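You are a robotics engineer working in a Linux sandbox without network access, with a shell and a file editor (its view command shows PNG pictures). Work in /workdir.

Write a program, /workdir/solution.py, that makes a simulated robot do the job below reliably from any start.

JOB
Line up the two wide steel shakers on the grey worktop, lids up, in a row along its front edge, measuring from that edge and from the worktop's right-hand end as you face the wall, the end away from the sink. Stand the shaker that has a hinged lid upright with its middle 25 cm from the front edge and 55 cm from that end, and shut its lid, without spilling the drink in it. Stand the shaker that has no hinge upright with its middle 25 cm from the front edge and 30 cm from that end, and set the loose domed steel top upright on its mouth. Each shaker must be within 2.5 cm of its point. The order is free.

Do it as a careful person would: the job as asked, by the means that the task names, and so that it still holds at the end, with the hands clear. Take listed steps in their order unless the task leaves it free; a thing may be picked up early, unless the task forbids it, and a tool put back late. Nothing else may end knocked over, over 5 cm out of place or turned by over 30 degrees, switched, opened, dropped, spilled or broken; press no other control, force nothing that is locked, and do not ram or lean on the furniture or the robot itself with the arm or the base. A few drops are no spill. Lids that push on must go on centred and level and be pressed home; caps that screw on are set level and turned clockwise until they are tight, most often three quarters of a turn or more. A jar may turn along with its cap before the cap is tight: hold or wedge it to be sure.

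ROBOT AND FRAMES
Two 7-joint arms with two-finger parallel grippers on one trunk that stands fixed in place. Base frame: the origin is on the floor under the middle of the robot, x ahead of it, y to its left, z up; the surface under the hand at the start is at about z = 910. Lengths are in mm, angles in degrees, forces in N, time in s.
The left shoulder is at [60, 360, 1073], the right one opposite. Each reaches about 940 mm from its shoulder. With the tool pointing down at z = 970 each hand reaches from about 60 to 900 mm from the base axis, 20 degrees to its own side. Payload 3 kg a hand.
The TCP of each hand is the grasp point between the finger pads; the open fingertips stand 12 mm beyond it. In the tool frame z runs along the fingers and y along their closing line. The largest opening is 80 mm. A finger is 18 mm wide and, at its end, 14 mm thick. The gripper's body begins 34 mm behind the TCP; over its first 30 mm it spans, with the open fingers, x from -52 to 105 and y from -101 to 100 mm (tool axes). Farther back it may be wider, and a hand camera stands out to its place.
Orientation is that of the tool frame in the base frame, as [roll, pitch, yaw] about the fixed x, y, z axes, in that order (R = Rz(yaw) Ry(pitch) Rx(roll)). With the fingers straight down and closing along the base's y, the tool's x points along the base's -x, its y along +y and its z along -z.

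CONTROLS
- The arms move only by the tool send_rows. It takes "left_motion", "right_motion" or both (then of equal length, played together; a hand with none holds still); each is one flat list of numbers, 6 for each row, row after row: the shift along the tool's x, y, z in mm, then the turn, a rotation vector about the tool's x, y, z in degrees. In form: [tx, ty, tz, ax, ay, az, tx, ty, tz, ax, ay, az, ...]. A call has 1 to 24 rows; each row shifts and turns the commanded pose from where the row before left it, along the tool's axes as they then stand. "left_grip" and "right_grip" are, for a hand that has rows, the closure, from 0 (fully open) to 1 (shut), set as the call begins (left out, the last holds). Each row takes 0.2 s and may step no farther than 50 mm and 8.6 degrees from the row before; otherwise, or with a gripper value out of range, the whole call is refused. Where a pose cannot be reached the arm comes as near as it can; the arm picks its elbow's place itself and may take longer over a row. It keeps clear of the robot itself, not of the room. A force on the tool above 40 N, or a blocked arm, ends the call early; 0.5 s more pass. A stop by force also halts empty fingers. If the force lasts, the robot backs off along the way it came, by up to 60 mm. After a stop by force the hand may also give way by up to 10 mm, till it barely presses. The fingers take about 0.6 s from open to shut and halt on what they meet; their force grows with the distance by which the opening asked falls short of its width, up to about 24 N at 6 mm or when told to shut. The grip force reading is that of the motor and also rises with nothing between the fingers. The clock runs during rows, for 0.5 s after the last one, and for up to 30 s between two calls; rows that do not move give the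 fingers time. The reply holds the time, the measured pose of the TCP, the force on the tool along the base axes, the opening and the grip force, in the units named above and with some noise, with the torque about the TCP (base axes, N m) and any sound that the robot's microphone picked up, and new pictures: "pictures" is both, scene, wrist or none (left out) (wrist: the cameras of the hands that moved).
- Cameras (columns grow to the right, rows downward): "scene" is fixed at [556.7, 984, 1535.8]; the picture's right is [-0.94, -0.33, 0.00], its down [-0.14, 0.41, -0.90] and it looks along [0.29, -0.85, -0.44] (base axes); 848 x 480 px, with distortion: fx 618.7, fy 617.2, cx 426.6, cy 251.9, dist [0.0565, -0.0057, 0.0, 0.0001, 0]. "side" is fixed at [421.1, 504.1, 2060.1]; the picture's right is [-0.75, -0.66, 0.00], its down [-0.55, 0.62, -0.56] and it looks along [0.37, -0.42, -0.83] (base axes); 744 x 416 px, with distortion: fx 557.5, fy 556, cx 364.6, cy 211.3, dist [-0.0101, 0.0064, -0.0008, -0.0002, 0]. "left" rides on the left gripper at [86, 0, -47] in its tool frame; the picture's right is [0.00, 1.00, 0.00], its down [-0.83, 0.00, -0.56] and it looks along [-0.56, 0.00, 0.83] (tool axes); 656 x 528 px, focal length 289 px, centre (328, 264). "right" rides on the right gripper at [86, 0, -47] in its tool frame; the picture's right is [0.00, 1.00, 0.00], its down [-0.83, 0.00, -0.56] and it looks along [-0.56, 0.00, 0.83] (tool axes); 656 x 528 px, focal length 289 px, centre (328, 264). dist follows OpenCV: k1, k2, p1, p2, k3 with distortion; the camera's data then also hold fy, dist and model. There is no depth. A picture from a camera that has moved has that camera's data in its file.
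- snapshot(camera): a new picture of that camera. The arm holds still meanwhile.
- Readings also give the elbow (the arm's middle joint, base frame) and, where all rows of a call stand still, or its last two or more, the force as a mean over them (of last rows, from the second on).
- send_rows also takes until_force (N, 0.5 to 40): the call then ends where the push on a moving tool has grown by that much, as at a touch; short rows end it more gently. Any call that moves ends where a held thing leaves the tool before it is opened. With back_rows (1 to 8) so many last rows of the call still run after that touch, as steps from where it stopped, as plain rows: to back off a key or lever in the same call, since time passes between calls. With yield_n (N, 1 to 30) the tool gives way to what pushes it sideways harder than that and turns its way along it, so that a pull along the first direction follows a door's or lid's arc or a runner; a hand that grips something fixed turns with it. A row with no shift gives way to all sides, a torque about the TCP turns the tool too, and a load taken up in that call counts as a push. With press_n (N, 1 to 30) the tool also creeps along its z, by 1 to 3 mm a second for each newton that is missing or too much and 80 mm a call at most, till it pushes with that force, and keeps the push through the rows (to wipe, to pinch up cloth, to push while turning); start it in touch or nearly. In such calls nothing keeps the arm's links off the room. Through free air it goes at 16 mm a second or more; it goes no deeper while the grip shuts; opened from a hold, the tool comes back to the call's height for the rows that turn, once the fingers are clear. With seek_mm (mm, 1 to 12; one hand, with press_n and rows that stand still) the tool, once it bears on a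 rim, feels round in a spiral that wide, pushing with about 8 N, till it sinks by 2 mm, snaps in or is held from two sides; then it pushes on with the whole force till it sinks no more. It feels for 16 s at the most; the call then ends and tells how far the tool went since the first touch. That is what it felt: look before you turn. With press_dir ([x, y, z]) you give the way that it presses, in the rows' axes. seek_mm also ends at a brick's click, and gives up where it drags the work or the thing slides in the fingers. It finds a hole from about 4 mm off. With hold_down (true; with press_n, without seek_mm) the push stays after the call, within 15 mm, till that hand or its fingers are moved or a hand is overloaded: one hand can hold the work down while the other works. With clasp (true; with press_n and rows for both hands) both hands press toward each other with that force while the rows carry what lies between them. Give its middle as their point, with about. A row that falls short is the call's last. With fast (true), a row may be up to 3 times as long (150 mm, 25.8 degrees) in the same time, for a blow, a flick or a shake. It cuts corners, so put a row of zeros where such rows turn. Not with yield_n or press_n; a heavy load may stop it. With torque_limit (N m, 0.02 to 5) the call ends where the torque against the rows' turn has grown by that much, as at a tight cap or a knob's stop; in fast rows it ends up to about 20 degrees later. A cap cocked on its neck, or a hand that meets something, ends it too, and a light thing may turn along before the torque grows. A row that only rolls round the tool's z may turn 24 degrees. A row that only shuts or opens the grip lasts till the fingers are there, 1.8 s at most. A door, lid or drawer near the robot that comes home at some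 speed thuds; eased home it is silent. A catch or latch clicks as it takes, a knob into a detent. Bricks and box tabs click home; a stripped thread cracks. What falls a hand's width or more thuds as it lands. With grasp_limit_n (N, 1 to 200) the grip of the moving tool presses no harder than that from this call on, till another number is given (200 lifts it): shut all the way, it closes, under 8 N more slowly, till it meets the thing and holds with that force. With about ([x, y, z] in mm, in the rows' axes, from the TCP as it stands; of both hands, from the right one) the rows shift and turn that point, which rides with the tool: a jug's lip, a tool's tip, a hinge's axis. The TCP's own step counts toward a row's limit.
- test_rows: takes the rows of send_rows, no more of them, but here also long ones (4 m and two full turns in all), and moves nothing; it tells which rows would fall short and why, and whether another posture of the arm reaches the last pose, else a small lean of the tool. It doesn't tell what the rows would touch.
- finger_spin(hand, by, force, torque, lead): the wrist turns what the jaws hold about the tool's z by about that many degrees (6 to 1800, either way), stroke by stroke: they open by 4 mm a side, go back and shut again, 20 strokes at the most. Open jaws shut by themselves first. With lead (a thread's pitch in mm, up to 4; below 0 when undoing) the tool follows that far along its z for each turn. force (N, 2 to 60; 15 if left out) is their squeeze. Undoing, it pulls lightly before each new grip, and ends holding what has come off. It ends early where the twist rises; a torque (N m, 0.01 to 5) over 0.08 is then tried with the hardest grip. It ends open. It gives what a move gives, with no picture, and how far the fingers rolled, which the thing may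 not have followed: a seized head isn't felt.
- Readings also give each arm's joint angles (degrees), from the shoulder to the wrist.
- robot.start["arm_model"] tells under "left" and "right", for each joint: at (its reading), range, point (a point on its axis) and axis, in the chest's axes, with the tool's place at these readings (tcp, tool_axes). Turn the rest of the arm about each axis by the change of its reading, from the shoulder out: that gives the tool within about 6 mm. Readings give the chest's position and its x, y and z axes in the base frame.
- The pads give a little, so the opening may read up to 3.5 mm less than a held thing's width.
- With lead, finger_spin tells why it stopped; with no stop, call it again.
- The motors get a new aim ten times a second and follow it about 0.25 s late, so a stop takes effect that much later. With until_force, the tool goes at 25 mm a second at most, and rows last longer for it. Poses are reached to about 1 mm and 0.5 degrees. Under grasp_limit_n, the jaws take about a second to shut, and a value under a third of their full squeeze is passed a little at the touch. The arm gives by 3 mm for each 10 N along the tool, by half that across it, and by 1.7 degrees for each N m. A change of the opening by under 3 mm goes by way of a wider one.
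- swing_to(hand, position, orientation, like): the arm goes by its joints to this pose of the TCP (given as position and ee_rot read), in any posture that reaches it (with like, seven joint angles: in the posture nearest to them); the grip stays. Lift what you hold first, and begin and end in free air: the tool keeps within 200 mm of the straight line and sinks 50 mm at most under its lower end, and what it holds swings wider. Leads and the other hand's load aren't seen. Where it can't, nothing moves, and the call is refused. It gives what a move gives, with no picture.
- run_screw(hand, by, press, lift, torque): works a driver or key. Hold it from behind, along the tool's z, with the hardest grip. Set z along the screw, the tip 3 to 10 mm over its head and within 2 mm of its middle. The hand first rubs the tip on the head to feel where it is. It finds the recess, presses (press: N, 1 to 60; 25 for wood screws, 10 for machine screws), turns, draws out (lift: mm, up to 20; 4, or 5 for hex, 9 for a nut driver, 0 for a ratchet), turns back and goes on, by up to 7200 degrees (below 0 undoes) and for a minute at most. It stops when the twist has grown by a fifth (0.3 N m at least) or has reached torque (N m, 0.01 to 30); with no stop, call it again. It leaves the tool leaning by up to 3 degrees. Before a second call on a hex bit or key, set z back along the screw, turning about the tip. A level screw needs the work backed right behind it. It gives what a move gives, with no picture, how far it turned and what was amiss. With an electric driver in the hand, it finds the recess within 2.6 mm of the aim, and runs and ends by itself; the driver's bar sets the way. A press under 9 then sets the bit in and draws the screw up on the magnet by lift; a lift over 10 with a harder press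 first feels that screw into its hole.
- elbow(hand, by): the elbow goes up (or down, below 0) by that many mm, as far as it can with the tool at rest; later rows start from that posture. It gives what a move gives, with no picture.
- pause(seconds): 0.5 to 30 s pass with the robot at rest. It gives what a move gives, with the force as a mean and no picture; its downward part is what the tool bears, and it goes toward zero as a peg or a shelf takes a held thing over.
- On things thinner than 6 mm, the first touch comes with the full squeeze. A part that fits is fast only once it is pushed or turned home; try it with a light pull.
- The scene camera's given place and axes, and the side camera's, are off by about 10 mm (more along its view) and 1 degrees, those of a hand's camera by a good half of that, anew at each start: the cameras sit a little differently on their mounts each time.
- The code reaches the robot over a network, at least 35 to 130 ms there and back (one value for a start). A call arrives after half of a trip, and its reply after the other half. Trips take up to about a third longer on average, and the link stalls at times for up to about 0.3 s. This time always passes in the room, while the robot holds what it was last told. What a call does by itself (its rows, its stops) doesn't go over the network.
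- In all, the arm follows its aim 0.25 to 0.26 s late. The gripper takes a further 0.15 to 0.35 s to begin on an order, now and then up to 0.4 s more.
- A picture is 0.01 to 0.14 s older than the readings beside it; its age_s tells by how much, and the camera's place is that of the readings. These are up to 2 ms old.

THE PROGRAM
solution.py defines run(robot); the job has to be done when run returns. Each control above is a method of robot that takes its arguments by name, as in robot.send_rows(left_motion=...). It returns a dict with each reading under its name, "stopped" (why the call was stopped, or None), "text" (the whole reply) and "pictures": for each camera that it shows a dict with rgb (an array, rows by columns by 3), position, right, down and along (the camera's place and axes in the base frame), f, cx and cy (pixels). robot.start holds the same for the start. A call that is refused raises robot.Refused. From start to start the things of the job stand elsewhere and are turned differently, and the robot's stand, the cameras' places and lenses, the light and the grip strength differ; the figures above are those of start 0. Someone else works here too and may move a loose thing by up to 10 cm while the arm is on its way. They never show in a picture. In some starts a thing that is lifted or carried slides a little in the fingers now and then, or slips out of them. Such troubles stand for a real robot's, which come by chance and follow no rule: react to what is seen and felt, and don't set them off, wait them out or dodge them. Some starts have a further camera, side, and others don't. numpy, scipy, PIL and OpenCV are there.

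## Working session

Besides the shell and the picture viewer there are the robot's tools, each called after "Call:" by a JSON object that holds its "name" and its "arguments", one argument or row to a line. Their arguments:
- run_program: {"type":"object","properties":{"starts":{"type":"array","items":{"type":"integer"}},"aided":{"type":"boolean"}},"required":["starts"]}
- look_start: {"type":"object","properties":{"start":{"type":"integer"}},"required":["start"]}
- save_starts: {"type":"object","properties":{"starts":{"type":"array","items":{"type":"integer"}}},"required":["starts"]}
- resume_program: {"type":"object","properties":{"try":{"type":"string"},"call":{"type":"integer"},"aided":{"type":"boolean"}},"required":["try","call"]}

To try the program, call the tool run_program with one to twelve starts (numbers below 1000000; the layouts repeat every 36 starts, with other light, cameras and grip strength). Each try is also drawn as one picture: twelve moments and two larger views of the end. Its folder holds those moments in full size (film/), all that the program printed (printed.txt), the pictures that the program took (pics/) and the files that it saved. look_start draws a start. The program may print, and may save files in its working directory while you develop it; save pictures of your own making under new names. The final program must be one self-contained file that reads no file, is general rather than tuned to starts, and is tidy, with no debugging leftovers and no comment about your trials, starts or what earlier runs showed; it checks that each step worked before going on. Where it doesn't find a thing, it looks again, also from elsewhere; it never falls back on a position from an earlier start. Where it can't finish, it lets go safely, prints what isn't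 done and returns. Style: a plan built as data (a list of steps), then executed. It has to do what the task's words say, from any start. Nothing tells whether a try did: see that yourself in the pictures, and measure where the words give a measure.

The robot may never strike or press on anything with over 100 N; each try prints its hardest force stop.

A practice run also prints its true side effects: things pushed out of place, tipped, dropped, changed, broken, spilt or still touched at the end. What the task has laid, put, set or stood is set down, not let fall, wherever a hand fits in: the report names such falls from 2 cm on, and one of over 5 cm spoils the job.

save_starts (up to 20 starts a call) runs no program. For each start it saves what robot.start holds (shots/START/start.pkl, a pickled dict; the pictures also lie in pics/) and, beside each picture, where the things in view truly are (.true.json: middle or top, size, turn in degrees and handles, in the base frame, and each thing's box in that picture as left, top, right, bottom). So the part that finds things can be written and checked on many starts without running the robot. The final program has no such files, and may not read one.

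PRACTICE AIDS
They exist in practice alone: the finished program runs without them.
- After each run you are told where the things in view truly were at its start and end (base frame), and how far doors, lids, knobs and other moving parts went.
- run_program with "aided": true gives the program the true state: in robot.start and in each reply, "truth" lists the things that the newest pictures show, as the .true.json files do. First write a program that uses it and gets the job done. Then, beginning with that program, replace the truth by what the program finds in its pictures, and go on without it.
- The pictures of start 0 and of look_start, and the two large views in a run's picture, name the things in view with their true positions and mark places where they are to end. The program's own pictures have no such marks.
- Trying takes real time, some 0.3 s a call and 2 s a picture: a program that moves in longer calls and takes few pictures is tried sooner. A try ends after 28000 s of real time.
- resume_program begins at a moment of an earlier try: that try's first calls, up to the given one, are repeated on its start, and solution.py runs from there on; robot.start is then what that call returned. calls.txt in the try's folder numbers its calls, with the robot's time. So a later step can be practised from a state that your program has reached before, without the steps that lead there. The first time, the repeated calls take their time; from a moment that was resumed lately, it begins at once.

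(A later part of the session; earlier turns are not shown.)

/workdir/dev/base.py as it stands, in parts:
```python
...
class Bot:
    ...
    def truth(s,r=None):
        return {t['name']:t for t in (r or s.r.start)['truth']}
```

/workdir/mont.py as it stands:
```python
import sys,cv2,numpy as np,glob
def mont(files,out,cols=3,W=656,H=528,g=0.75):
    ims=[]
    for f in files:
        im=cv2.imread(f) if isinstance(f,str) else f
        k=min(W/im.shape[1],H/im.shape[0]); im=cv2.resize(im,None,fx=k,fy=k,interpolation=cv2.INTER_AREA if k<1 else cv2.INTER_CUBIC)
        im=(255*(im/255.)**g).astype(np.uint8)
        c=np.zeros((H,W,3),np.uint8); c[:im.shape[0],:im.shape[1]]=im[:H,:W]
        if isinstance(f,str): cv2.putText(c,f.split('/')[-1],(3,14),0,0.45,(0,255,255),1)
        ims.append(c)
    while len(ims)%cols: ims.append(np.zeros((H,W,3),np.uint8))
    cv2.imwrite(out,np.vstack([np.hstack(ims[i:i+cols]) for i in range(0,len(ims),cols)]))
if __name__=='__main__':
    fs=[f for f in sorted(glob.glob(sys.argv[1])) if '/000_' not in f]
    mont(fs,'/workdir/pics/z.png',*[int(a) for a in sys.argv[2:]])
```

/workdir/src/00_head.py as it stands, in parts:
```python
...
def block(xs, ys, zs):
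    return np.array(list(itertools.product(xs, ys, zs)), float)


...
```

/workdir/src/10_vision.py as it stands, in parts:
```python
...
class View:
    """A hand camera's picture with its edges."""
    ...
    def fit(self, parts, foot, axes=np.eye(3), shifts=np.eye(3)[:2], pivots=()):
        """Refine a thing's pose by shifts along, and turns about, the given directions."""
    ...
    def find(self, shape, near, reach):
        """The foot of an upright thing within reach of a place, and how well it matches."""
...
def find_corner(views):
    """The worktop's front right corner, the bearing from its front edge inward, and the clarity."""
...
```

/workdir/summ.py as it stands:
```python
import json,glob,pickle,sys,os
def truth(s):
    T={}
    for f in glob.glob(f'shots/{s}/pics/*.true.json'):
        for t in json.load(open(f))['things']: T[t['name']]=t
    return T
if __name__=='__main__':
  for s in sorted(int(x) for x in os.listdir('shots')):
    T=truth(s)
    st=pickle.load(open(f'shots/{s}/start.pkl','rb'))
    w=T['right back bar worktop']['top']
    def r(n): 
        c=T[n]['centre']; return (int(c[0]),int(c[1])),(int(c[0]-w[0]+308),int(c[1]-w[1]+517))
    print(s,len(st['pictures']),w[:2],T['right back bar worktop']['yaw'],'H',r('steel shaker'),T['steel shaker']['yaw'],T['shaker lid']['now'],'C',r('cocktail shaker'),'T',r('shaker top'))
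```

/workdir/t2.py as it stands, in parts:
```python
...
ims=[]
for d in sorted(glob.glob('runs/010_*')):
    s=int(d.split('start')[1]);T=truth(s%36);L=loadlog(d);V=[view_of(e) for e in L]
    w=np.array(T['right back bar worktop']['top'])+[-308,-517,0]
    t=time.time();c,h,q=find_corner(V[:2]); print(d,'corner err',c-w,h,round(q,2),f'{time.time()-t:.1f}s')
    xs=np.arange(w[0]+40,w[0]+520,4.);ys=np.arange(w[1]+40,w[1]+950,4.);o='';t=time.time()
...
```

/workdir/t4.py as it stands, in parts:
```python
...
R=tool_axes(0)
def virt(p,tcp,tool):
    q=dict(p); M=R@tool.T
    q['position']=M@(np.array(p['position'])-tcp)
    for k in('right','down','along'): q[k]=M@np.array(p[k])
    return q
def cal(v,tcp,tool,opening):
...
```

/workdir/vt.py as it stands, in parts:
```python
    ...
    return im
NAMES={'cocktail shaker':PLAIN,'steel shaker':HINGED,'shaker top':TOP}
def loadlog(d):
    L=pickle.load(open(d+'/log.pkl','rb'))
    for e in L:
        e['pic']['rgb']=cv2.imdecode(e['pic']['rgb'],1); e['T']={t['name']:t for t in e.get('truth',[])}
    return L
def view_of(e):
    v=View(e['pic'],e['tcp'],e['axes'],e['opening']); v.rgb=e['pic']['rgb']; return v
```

View /workdir/pics/z.png

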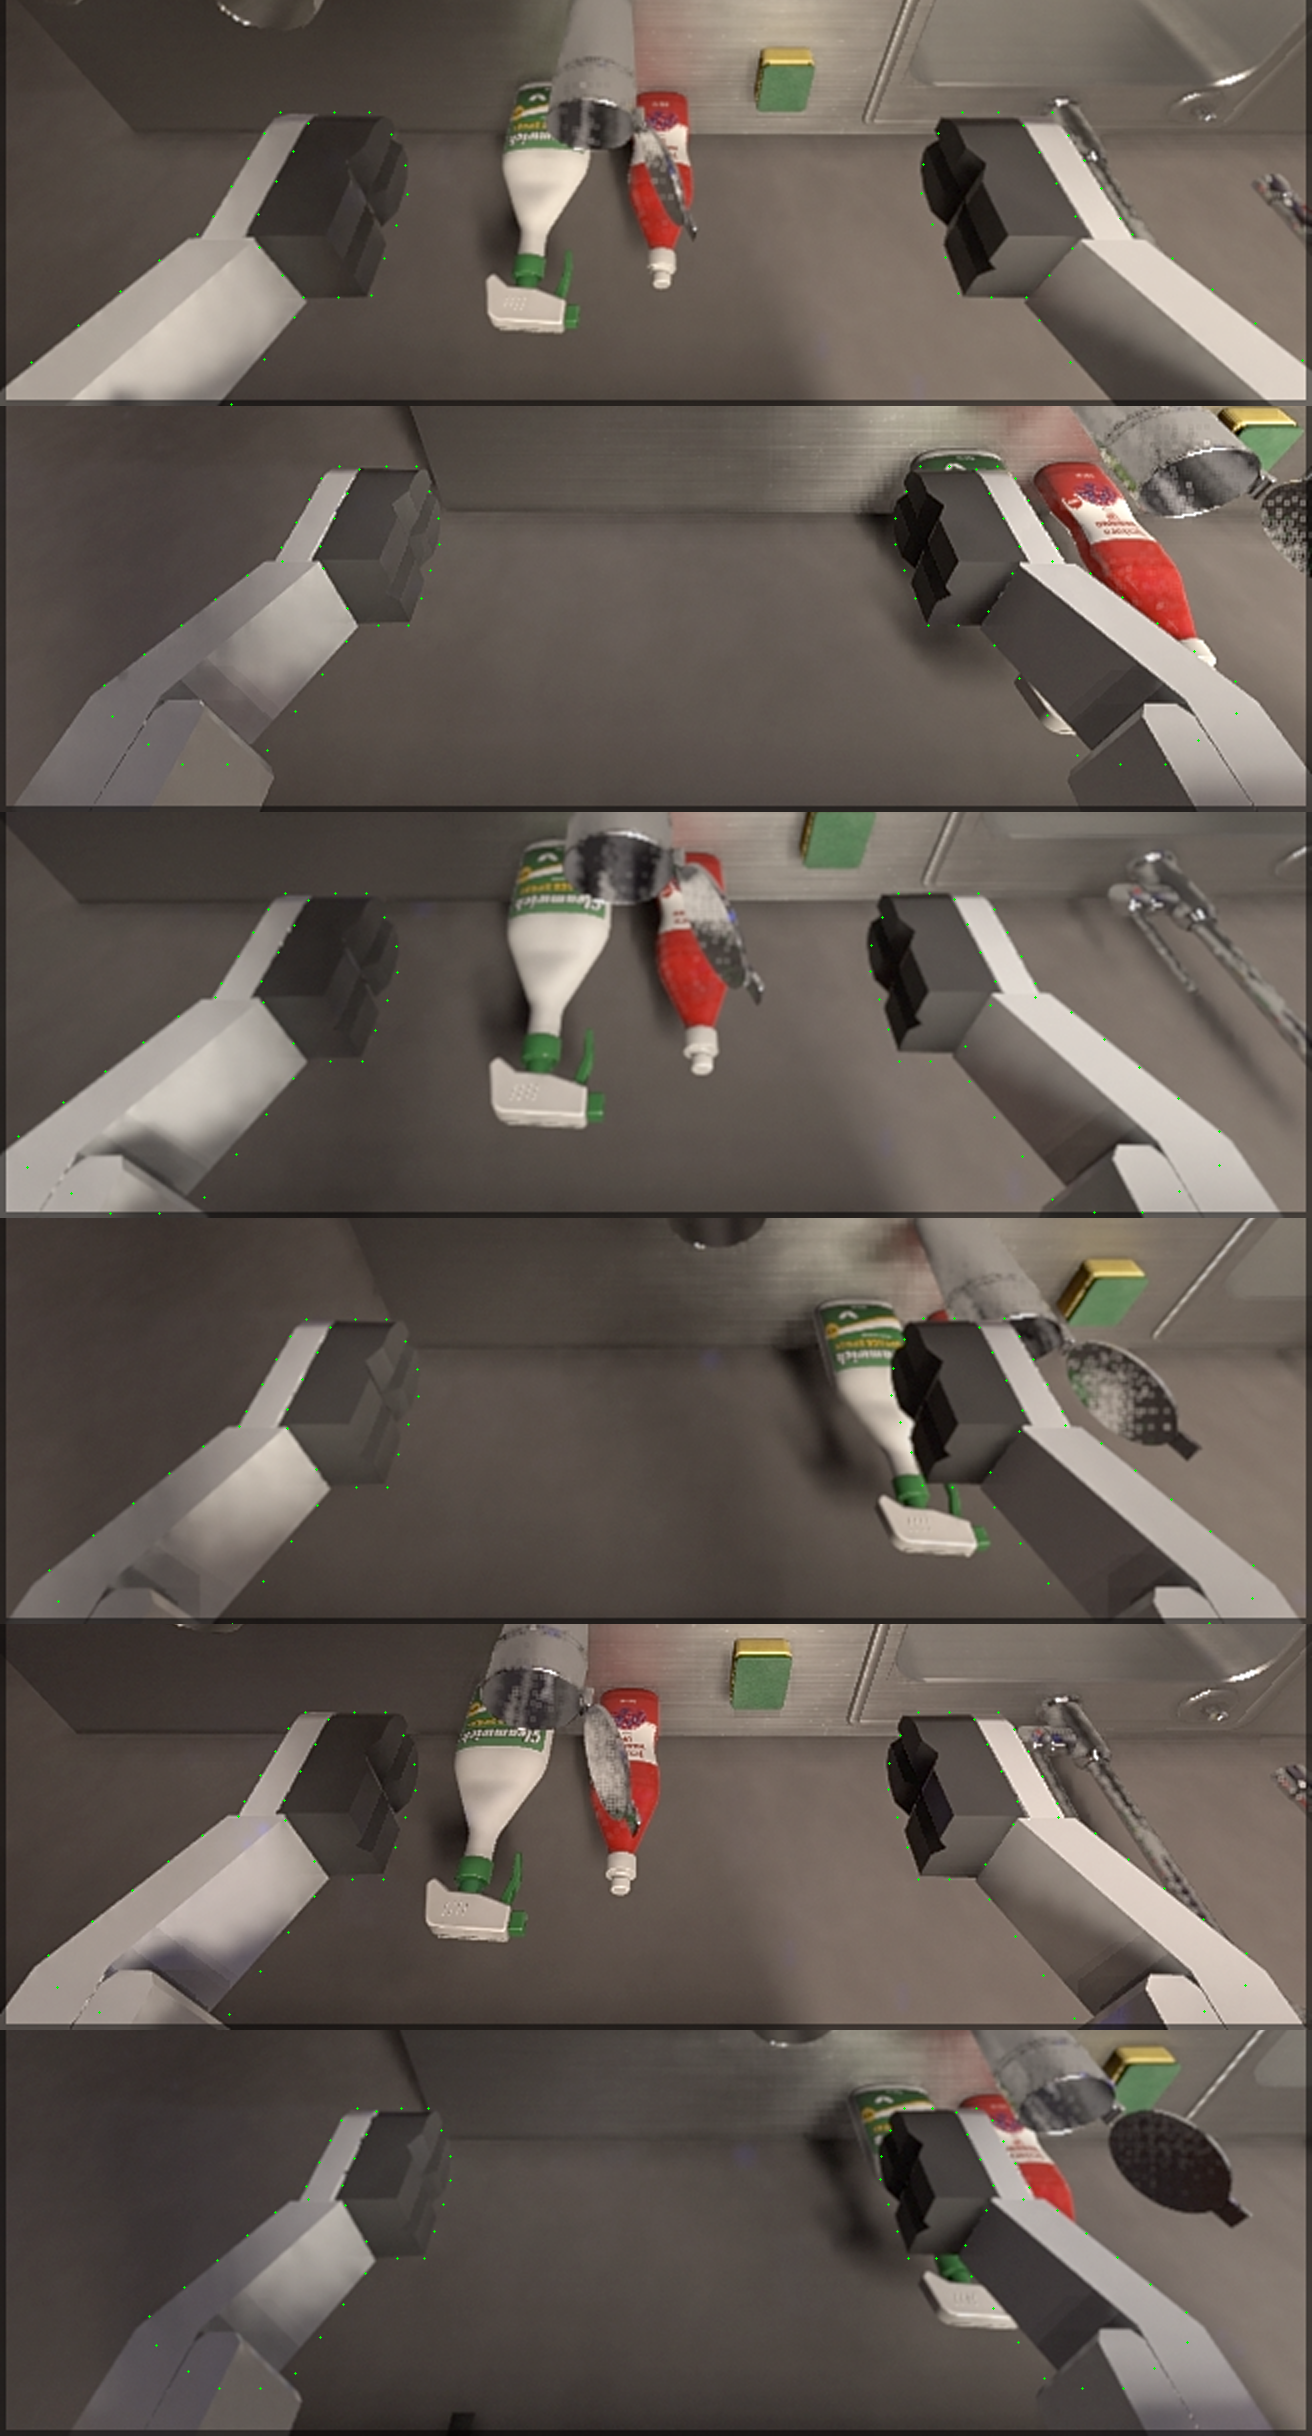

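```bash
cd /workdir && cat > t5.py <<'E'
from t4 import *
import t4
def finger_parts(opening):
    pad=block((-8.7,8.7),(0.3,9.5),(-6.3,9.5)); back=block((-8.7,8.7),(9.5,14.8),(-6.3,9.5))
    shank=np.vstack([block((9,),(8.5,16),(-6.5,)),block((10.4,),(20,26),(-23.4,))])
    return [(p+[0,opening/2,0])*[1,s,1] for s in(-1,1) for p in(pad,back,shank)]
t4.finger_parts=finger_parts
for d in sorted(glob.glob('runs/010_*')):
    s=int(d.split('start')[1]);T=truth(s%36);L=loadlog(d)
    B={'left':[],'right':[]}
    for e in L:
        v=View(virt(e['pic'],e['tcp'],e['axes']),np.zeros(3),R,80); v.clear[3:-3,3:-3]=1
        f,q,_=cal(v,np.zeros(3),R,e['opening']); B[e['hand']].append(np.r_[R.T@f,q,e['opening']])
    print(d)
    for h in B: print('  ',h,*[np.round(b,1) for b in B[h]])
    for e in L: e['pic']['position']=e['pic']['position']-e['axes']@B[e['hand']][0][:3]
    V=[view_of(e) for e in L]
    w=np.array(T['right back bar worktop']['top'])+[-308,-517,0]
    c,h,q=find_corner(V[:2]); print('   corner err',c-w,h,round(q,2))
    for e,v in zip(L[4:],V[4:]):
        n={'H':'steel shaker','C':'cocktail shaker','T':'shaker top'}[e['tag']];c=np.r_[e['T'][n]['centre'][:2],910]
        f,q=v.find(NAMES[n],c+[11,7,0],40)
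        f3,_=v.fit(NAMES[n].parts,f,shifts=np.eye(3))
        print(f'   {e["tag"]} err {(f-c)[:2]} q {q:.2f} 3d {f3-c}')
E
python3 t5.py
```

```text
runs/010_start12
   left [-3.2  5.5  8.   0.5 80.4] [-3.   5.6  7.9  0.5 80.4] [-2.8  5.6  7.6  0.6 80.4] [-3.1  4.8  7.8  0.6 36.3]
   right [-0.1  1.9 -4.7  0.6 79.7] [-0.2  2.2 -4.4  0.6 79.7] [ 0.1  2.3 -4.4  0.5 79.7] [-0.7  2.3 -4.3  0.6 35.5] [-0.4  2.4 -4.7  0.6 80. ] [ 0.2  2.3 -4.3  0.6 80. ]
   corner err [-2.  6.  0.] 0.0 0.75
   H err [-0.41  1.72] q 0.61 3d [-1.57  0.12  7.96]
   H err [1.35 1.05] q 0.57 3d [1.34 0.96 0.15]
   C err [0.55 1.17] q 0.77 3d [0.56 0.41 3.16]
   C err [-0.01  0.6 ] q 0.78 3d [0.1  0.45 0.61]
   T err [-0.81  1.  ] q 0.70 3d [-0.46  0.18 -4.65]
   T err [0.85 1.03] q 0.66 3d [0.86 1.29 2.72]
runs/010_start16
   left [ 1.3 -8.5  5.   0.5 79.7] [ 1.6 -7.7  4.8  0.5 79.7] [ 1.5 -8.2  4.9  0.5 79.7] [ 1.1 -8.5  5.   0.6 35.5]
   right [-1.3  4.   2.5  0.5 79.8] [-1.   4.   2.6  0.5 79.8] [-1.1  4.7  2.   0.5 79.8] [-2.5  3.9  3.4  0.6 36.2] [-1.6  4.1  2.5  0.5 80. ] [-1.4  3.4  2.8  0.5 80. ]
   corner err [0. 4. 0.] 0.0 0.77
   H err [-0.57  1.37] q 0.68 3d [-1.36 -0.36  7.18]
   H err [1.62 0.38] q 0.55 3d [ 1.14 -0.39  1.93]
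   C err [0.47 1.59] q 0.78 3d [ 0.39  1.57 -1.58]
   C err [-0.38  1.5 ] q 0.82 3d [-0.38  1.49  0.04]
   T err [0.04 0.33] q 0.71 3d [ 0.14  0.17 -1.26]
   T err [-0.31  1.19] q 0.66 3d [0.06 1.86 2.37]
runs/010_start19
   left [-1.   1.9  9.3  0.5 79.9] [-1.5  2.2  9.6  0.4 79.9] [-0.7  1.5  8.9  0.5 79.9] [-1.6  1.9  9.2  0.5 36.3]
   right [-3.6  1.5 -0.3  0.6 79.9] [-3.3  1.1 -0.1  0.5 79.9] [-3.2  1.5 -0.3  0.5 79.9] [-3.8  1.7  0.1  0.6 35.9] [-3.7  0.9 -0.   0.5 79.9] [-3.2  1.6  0.3  0.6 79.9]
   corner err [-3.19  1.01  0.  ] 0.5 0.77
   H err [1.93 4.28] q 0.66 3d [0.11 2.74 7.37]
   H err [1.65 2.6 ] q 0.62 3d [0.95 2.32 1.43]
   C err [-0.77  1.26] q 0.82 3d [-0.85  1.32 -1.08]
   C err [-0.49  0.93] q 0.83 3d [-0.43  0.86  0.28]
   T err [-1.72  0.88] q 0.69 3d [-1.69  1.44  5.51]
   T err [0.13 0.54] q 0.66 3d [0.21 0.91 2.01]
runs/010_start2
   left [-0.8 -1.6 -2.   0.5 80. ] [-0.5 -1.4 -1.4  0.5 80. ] [-0.7 -1.4 -1.7  0.5 80. ] [-1.3 -1.6 -0.9  0.5 36.5]
   right [-7.8  1.3  5.5  0.6 79.8] [-7.8  1.5  5.8  0.5 79.8] [-7.2  2.1  5.1  0.5 79.8] [-8.8  1.5  5.6  0.6 36.1] [-8.6  1.5  5.5  0.5 80.1] [-7.7  1.3  5.4  0.6 80.1]
   corner err [ 2.83 -0.93  0.  ] 0.5 0.76
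   H err [-1.1  -0.04] q 0.63 3d [ 0.98 -1.04 11.35]
   H err [2.42 0.4 ] q 0.64 3d [ 1.98 -0.31  2.46]
   C err [0.97 0.33] q 0.80 3d [ 0.67  0.53 -1.08]
   C err [-0.19  0.67] q 0.84 3d [-0.24  0.73 -0.19]
   T err [ 0.33 -1.36] q 0.65 3d [ 0.36 -1.36  0.  ]
   T err [1.21 1.03] q 0.65 3d [1.65 1.28 3.14]
runs/010_start5
   left [ 6.3  4.1 -0.9  0.4 79.8] [ 5.8  4.4 -2.2  0.4 79.8] [ 6.1  4.6 -1.8  0.4 79.8] [ 5.6  4.2 -1.7  0.5 36.2]
   right [-6.3  3.  12.1  0.5 79.8] [-6.4  3.3 12.1  0.5 79.8] [-5.8  3.  11.8  0.5 79.8] [-7.   3.2 12.1  0.6 36.3] [-6.7  3.4 11.9  0.5 80.3] [-6.8  2.6 12.4  0.6 80.3]
   corner err [-2.  0.  0.] 0.0 0.76
   H err [-1.43  3.76] q 0.72 3d [-2.23  2.44  6.14]
   H err [0.22 1.22] q 0.59 3d [0.1  0.66 0.92]
   C err [ 0.45 -0.07] q 0.78 3d [ 0.17 -0.01 -1.48]
   C err [ 0.19 -0.7 ] q 0.89 3d [ 0.17 -0.64 -0.05]
   T err [-0.59 -1.36] q 0.69 3d [-0.43 -1.61 -1.29]
   T err [0.56 0.48] q 0.60 3d [0.93 0.84 3.  ]
runs/010_start8
   left [ 0.9 -4.5 -6.8  0.6 80.3] [ 0.2 -4.7 -6.6  0.6 80.3] [ 0.1 -4.7 -6.6  0.5 80.3] [-0.1 -4.7 -6.8  0.6 35.9]
   right [ 3.5  3.6 -5.   0.6 80.2] [ 3.4  3.6 -5.1  0.6 80.2] [ 2.9  4.  -5.2  0.6 80.2] [ 2.8  3.9 -5.   0.6 35.8] [ 3.2  3.4 -5.2  0.6 80. ] [ 3.4  3.2 -5.1  0.6 80. ]
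   corner err [-1.66  4.59  0.  ] 0.5 0.78
   H err [0.33 2.9 ] q 0.62 3d [-0.12 -0.03 10.79]
   H err [1.44 0.82] q 0.62 3d [1.28 0.06 1.42]
   C err [-0.78  1.29] q 0.82 3d [-0.77  1.3  -0.57]
   C err [-0.57  0.78] q 0.82 3d [-0.49  0.67  0.57]
   T err [-1.36  0.87] q 0.74 3d [-0.41  0.22 -6.13]
   T err [-0.26  1.11] q 0.65 3d [-0.18  1.65  2.8 ]
```

```bash
cd /workdir && mkdir -p old && cp -r src old/src_a && python3 - <<'E'
from vt import *
L=loadlog('runs/010_start5')
for e in L:
    print(e['tag'],e['tcp'],[(n[:8],t['centre'][:2],t['yaw']) for n,t in e['T'].items() if n in NAMES])
E
grep -v '^$' runs/009_start13/printed.txt | cut -c1-700 | head -8; ls runs/006_start4/pics runs/008_start1/pics | tr '\n' ' '
```

```text
survey [ 634.8 -381.9 1271.3] [('steel sh', [880.0, 269.0], 0.0), ('cocktail', [808.0, -18.0], -59.0), ('shaker t', [804.0, -280.0], 99.0)]
survey [ 695.7 -119.2 1270. ] [('steel sh', [880.0, 269.0], 0.0), ('cocktail', [808.0, -18.0], -59.0), ('shaker t', [804.0, -280.0], 99.0)]
survey [ 736.7  114.7 1268.4] [('steel sh', [880.0, 269.0], 0.0), ('cocktail', [808.0, -18.0], -59.0), ('shaker t', [804.0, -280.0], 99.0)]
survey [ 755.4  324.2 1267.9] [('steel sh', [880.0, 269.0], 0.0), ('cocktail', [808.0, -18.0], -59.0), ('shaker t', [804.0, -280.0], 99.0)]
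H [ 839.5  268.4 1220. ] [('steel sh', [880.0, 269.0], 0.0), ('cocktail', [808.0, -18.0], -59.0), ('shaker t', [804.0, -280.0], 99.0)]
H [ 878.8  226.5 1110.2] [('steel sh', [880.0, 269.0], 0.0), ('cocktail', [808.0, -18.0], -59.0), ('shaker t', [804.0, -280.0], 99.0)]
C [ 756.   -15.1 1177.9] [('steel sh', [880.0, 269.0], 0.0), ('cocktail', [808.0, -18.0], -59.0), ('shaker t', [804.0, -280.0], 99.0)]
C [ 811.5  -59.5 1087.9] [('steel sh', [880.0, 269.0], 0.0), ('cocktail', [766.0, 58.0], -65.0), ('shaker t', [804.0, -280.0], 99.0)]
T [ 758.6 -279.4 1122.1] [('steel sh', [880.0, 269.0], 0.0), ('cocktail', [766.0, 58.0], -65.0), ('shaker t', [804.0, -280.0], 99.0)]
T [ 803.1 -277.7 1039.5] [('steel sh', [880.0, 269.0], 0.0), ('cocktail', [766.0, 58.0], -65.0), ('shaker t', [804.0, -280.0], 99.0)]
{'stopped': None, 'text': 'right hand would fall short: row 1 (row 1: joint 7 at its end (1 is at the shoulder); short by 2.0 mm and 40.0 degrees; another posture of the arm reaches the last pose)', 'right hand would fall short': 'row 1 (row 1: joint 7 at its end (1 is at the shoulder); short by 2.0 mm and 40.0 degrees; another posture of the arm reaches the last pose)', 'truth': [{'name': 'steel shaker', 'centre': [886.0, 200.0, 993.0], 'size': [86.0, 84.0, 165.0], 'yaw': 0.0, 'tilt': 0, 'foot_top_z': [910.0, 1075.0]}, {'name': 'right back bar worktop', 'top': [838.0, 17.0, 910.0], 'size': [1027.0, 596.0], 'yaw': -90.0}, {'name': 'shaker lid', 'centre': [886.0, 271.0, 1122.0], 'handles': [[
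{'stopped': None, 'text': 'every row is in reach', 'every row is in reach': '', 'truth': [{'name': 'steel shaker', 'centre': [886.0, 200.0, 993.0], 'size': [86.0, 84.0, 165.0], 'yaw': 0.0, 'tilt': 0, 'foot_top_z': [910.0, 1075.0]}, {'name': 'right back bar worktop', 'top': [838.0, 17.0, 910.0], 'size': [1027.0, 596.0], 'yaw': -90.0}, {'name': 'shaker lid', 'centre': [886.0, 271.0, 1122.0], 'handles': [[886.0, 292.0, 1168.0]], 'moves': 'turns', 'axis': [-1.0, 0.0, 0.0], 'pivot': [886.0, 248.0, 1078.0], 'now': 115.2, 'shut_open': [0.0, 120.0]}, {'name': 'cocktail shaker', 'centre': [755.0, -68.0, 981.0], 'size': [84.0, 82.0, 142.0], 'yaw': 11.0, 'tilt': 0, 'foot_top_z': [910.0, 1052.0]}, {'nam
tilt 20 [755. -68. 981.]
t23.5 right [756.4, -108.1, 1024.4] [179.8, -19.9, 0.1] F [1.1, -0.8, 1.6] T [-0.02, 0.01, 0.01] w 32.1 0.0 q [  12   28   11   93  -18   42 -148] stopped in row 13 (right hand): the force on the tool changed by as much as was asked; the commanded pose now lies on the row's line, as far along as the tool got []
tilt 34 [755. -68. 981.]
t28.9 right [754.9, -107.2, 1031.4] [-179.7, -34.0, -0.2] F [0.1, -0.5, -0.5] T [0.05, 0.0, -0.03] w 32.1 0.0 q [  15   24    6  103  -32   24 -134] stopped in row 11 (right hand): the force on the tool changed by as much as was asked; the commanded pose now lies on the row's line, as far along as the tool got []
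tilt 45 [755. -68. 981.]
t34.2 right [755.5, -108.3, 1037.9] [-179.5, -44.9, -0.3] F [-0.3, 0.1, 1.5] T [0.03, -0.02, 0.0] w 32.1 0.0 q [  21   23   -4  105  -53   14 -114] stopped in row 9 (right hand): the force on the tool changed by as much as was asked; the commanded pose now lies on the row's line, as far along as the tool got []
runs/006_start4/pics: 051_left.json 051_left.png 056_left.json 056_left.png 058_left.json 058_left.png 060_scene.json 060_scene.png 062_left.json 062_left.png 064_left.json 064_left.png 066_left.json 066_left.png 069_left.json 069_left.png 071_left.json 071_left.png 073_left.json 073_left.png 075_left.json 075_left.png 079_right.json 079_right.png 084_right.json 084_right.png 088_right.json 088_right.png 091_right.json 091_right.png 093_right.json 093_right.png 095_right.json 095_right.png 098_scene.json 098_scene.png 101_right.json 101_right.png  runs/008_start1/pics: 000_left.json 000_left.png 000_right.json 000_right.png 000_scene.json 000_scene.png 000_side.json 000_side.png 019_scene.json 019_scene.png 029_right.json 029_right.png 031_scene.json 031_scene.png 035_right.json 035_right.png 036_scene.json 036_scene.png 045_right.json 045_right.png 048_scene.json 048_scene.png 052_right.json 052_right.png 053_scene.json 053_scene.png 062_right.json 062_right.png 064_scene.json 064_scene.png 068_right.json 068_right.png 069_scene.json 069_scene.png 078_right.json 078_right.png 080_scene.json 080_scene.png 084_right.json 084_right.png 085_scene.json 085_scene.png 094_right.json 094_right.png 096_scene.json 096_scene.png 100_right.json 100_right.png 101_scene.json 101_scene.png 
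```

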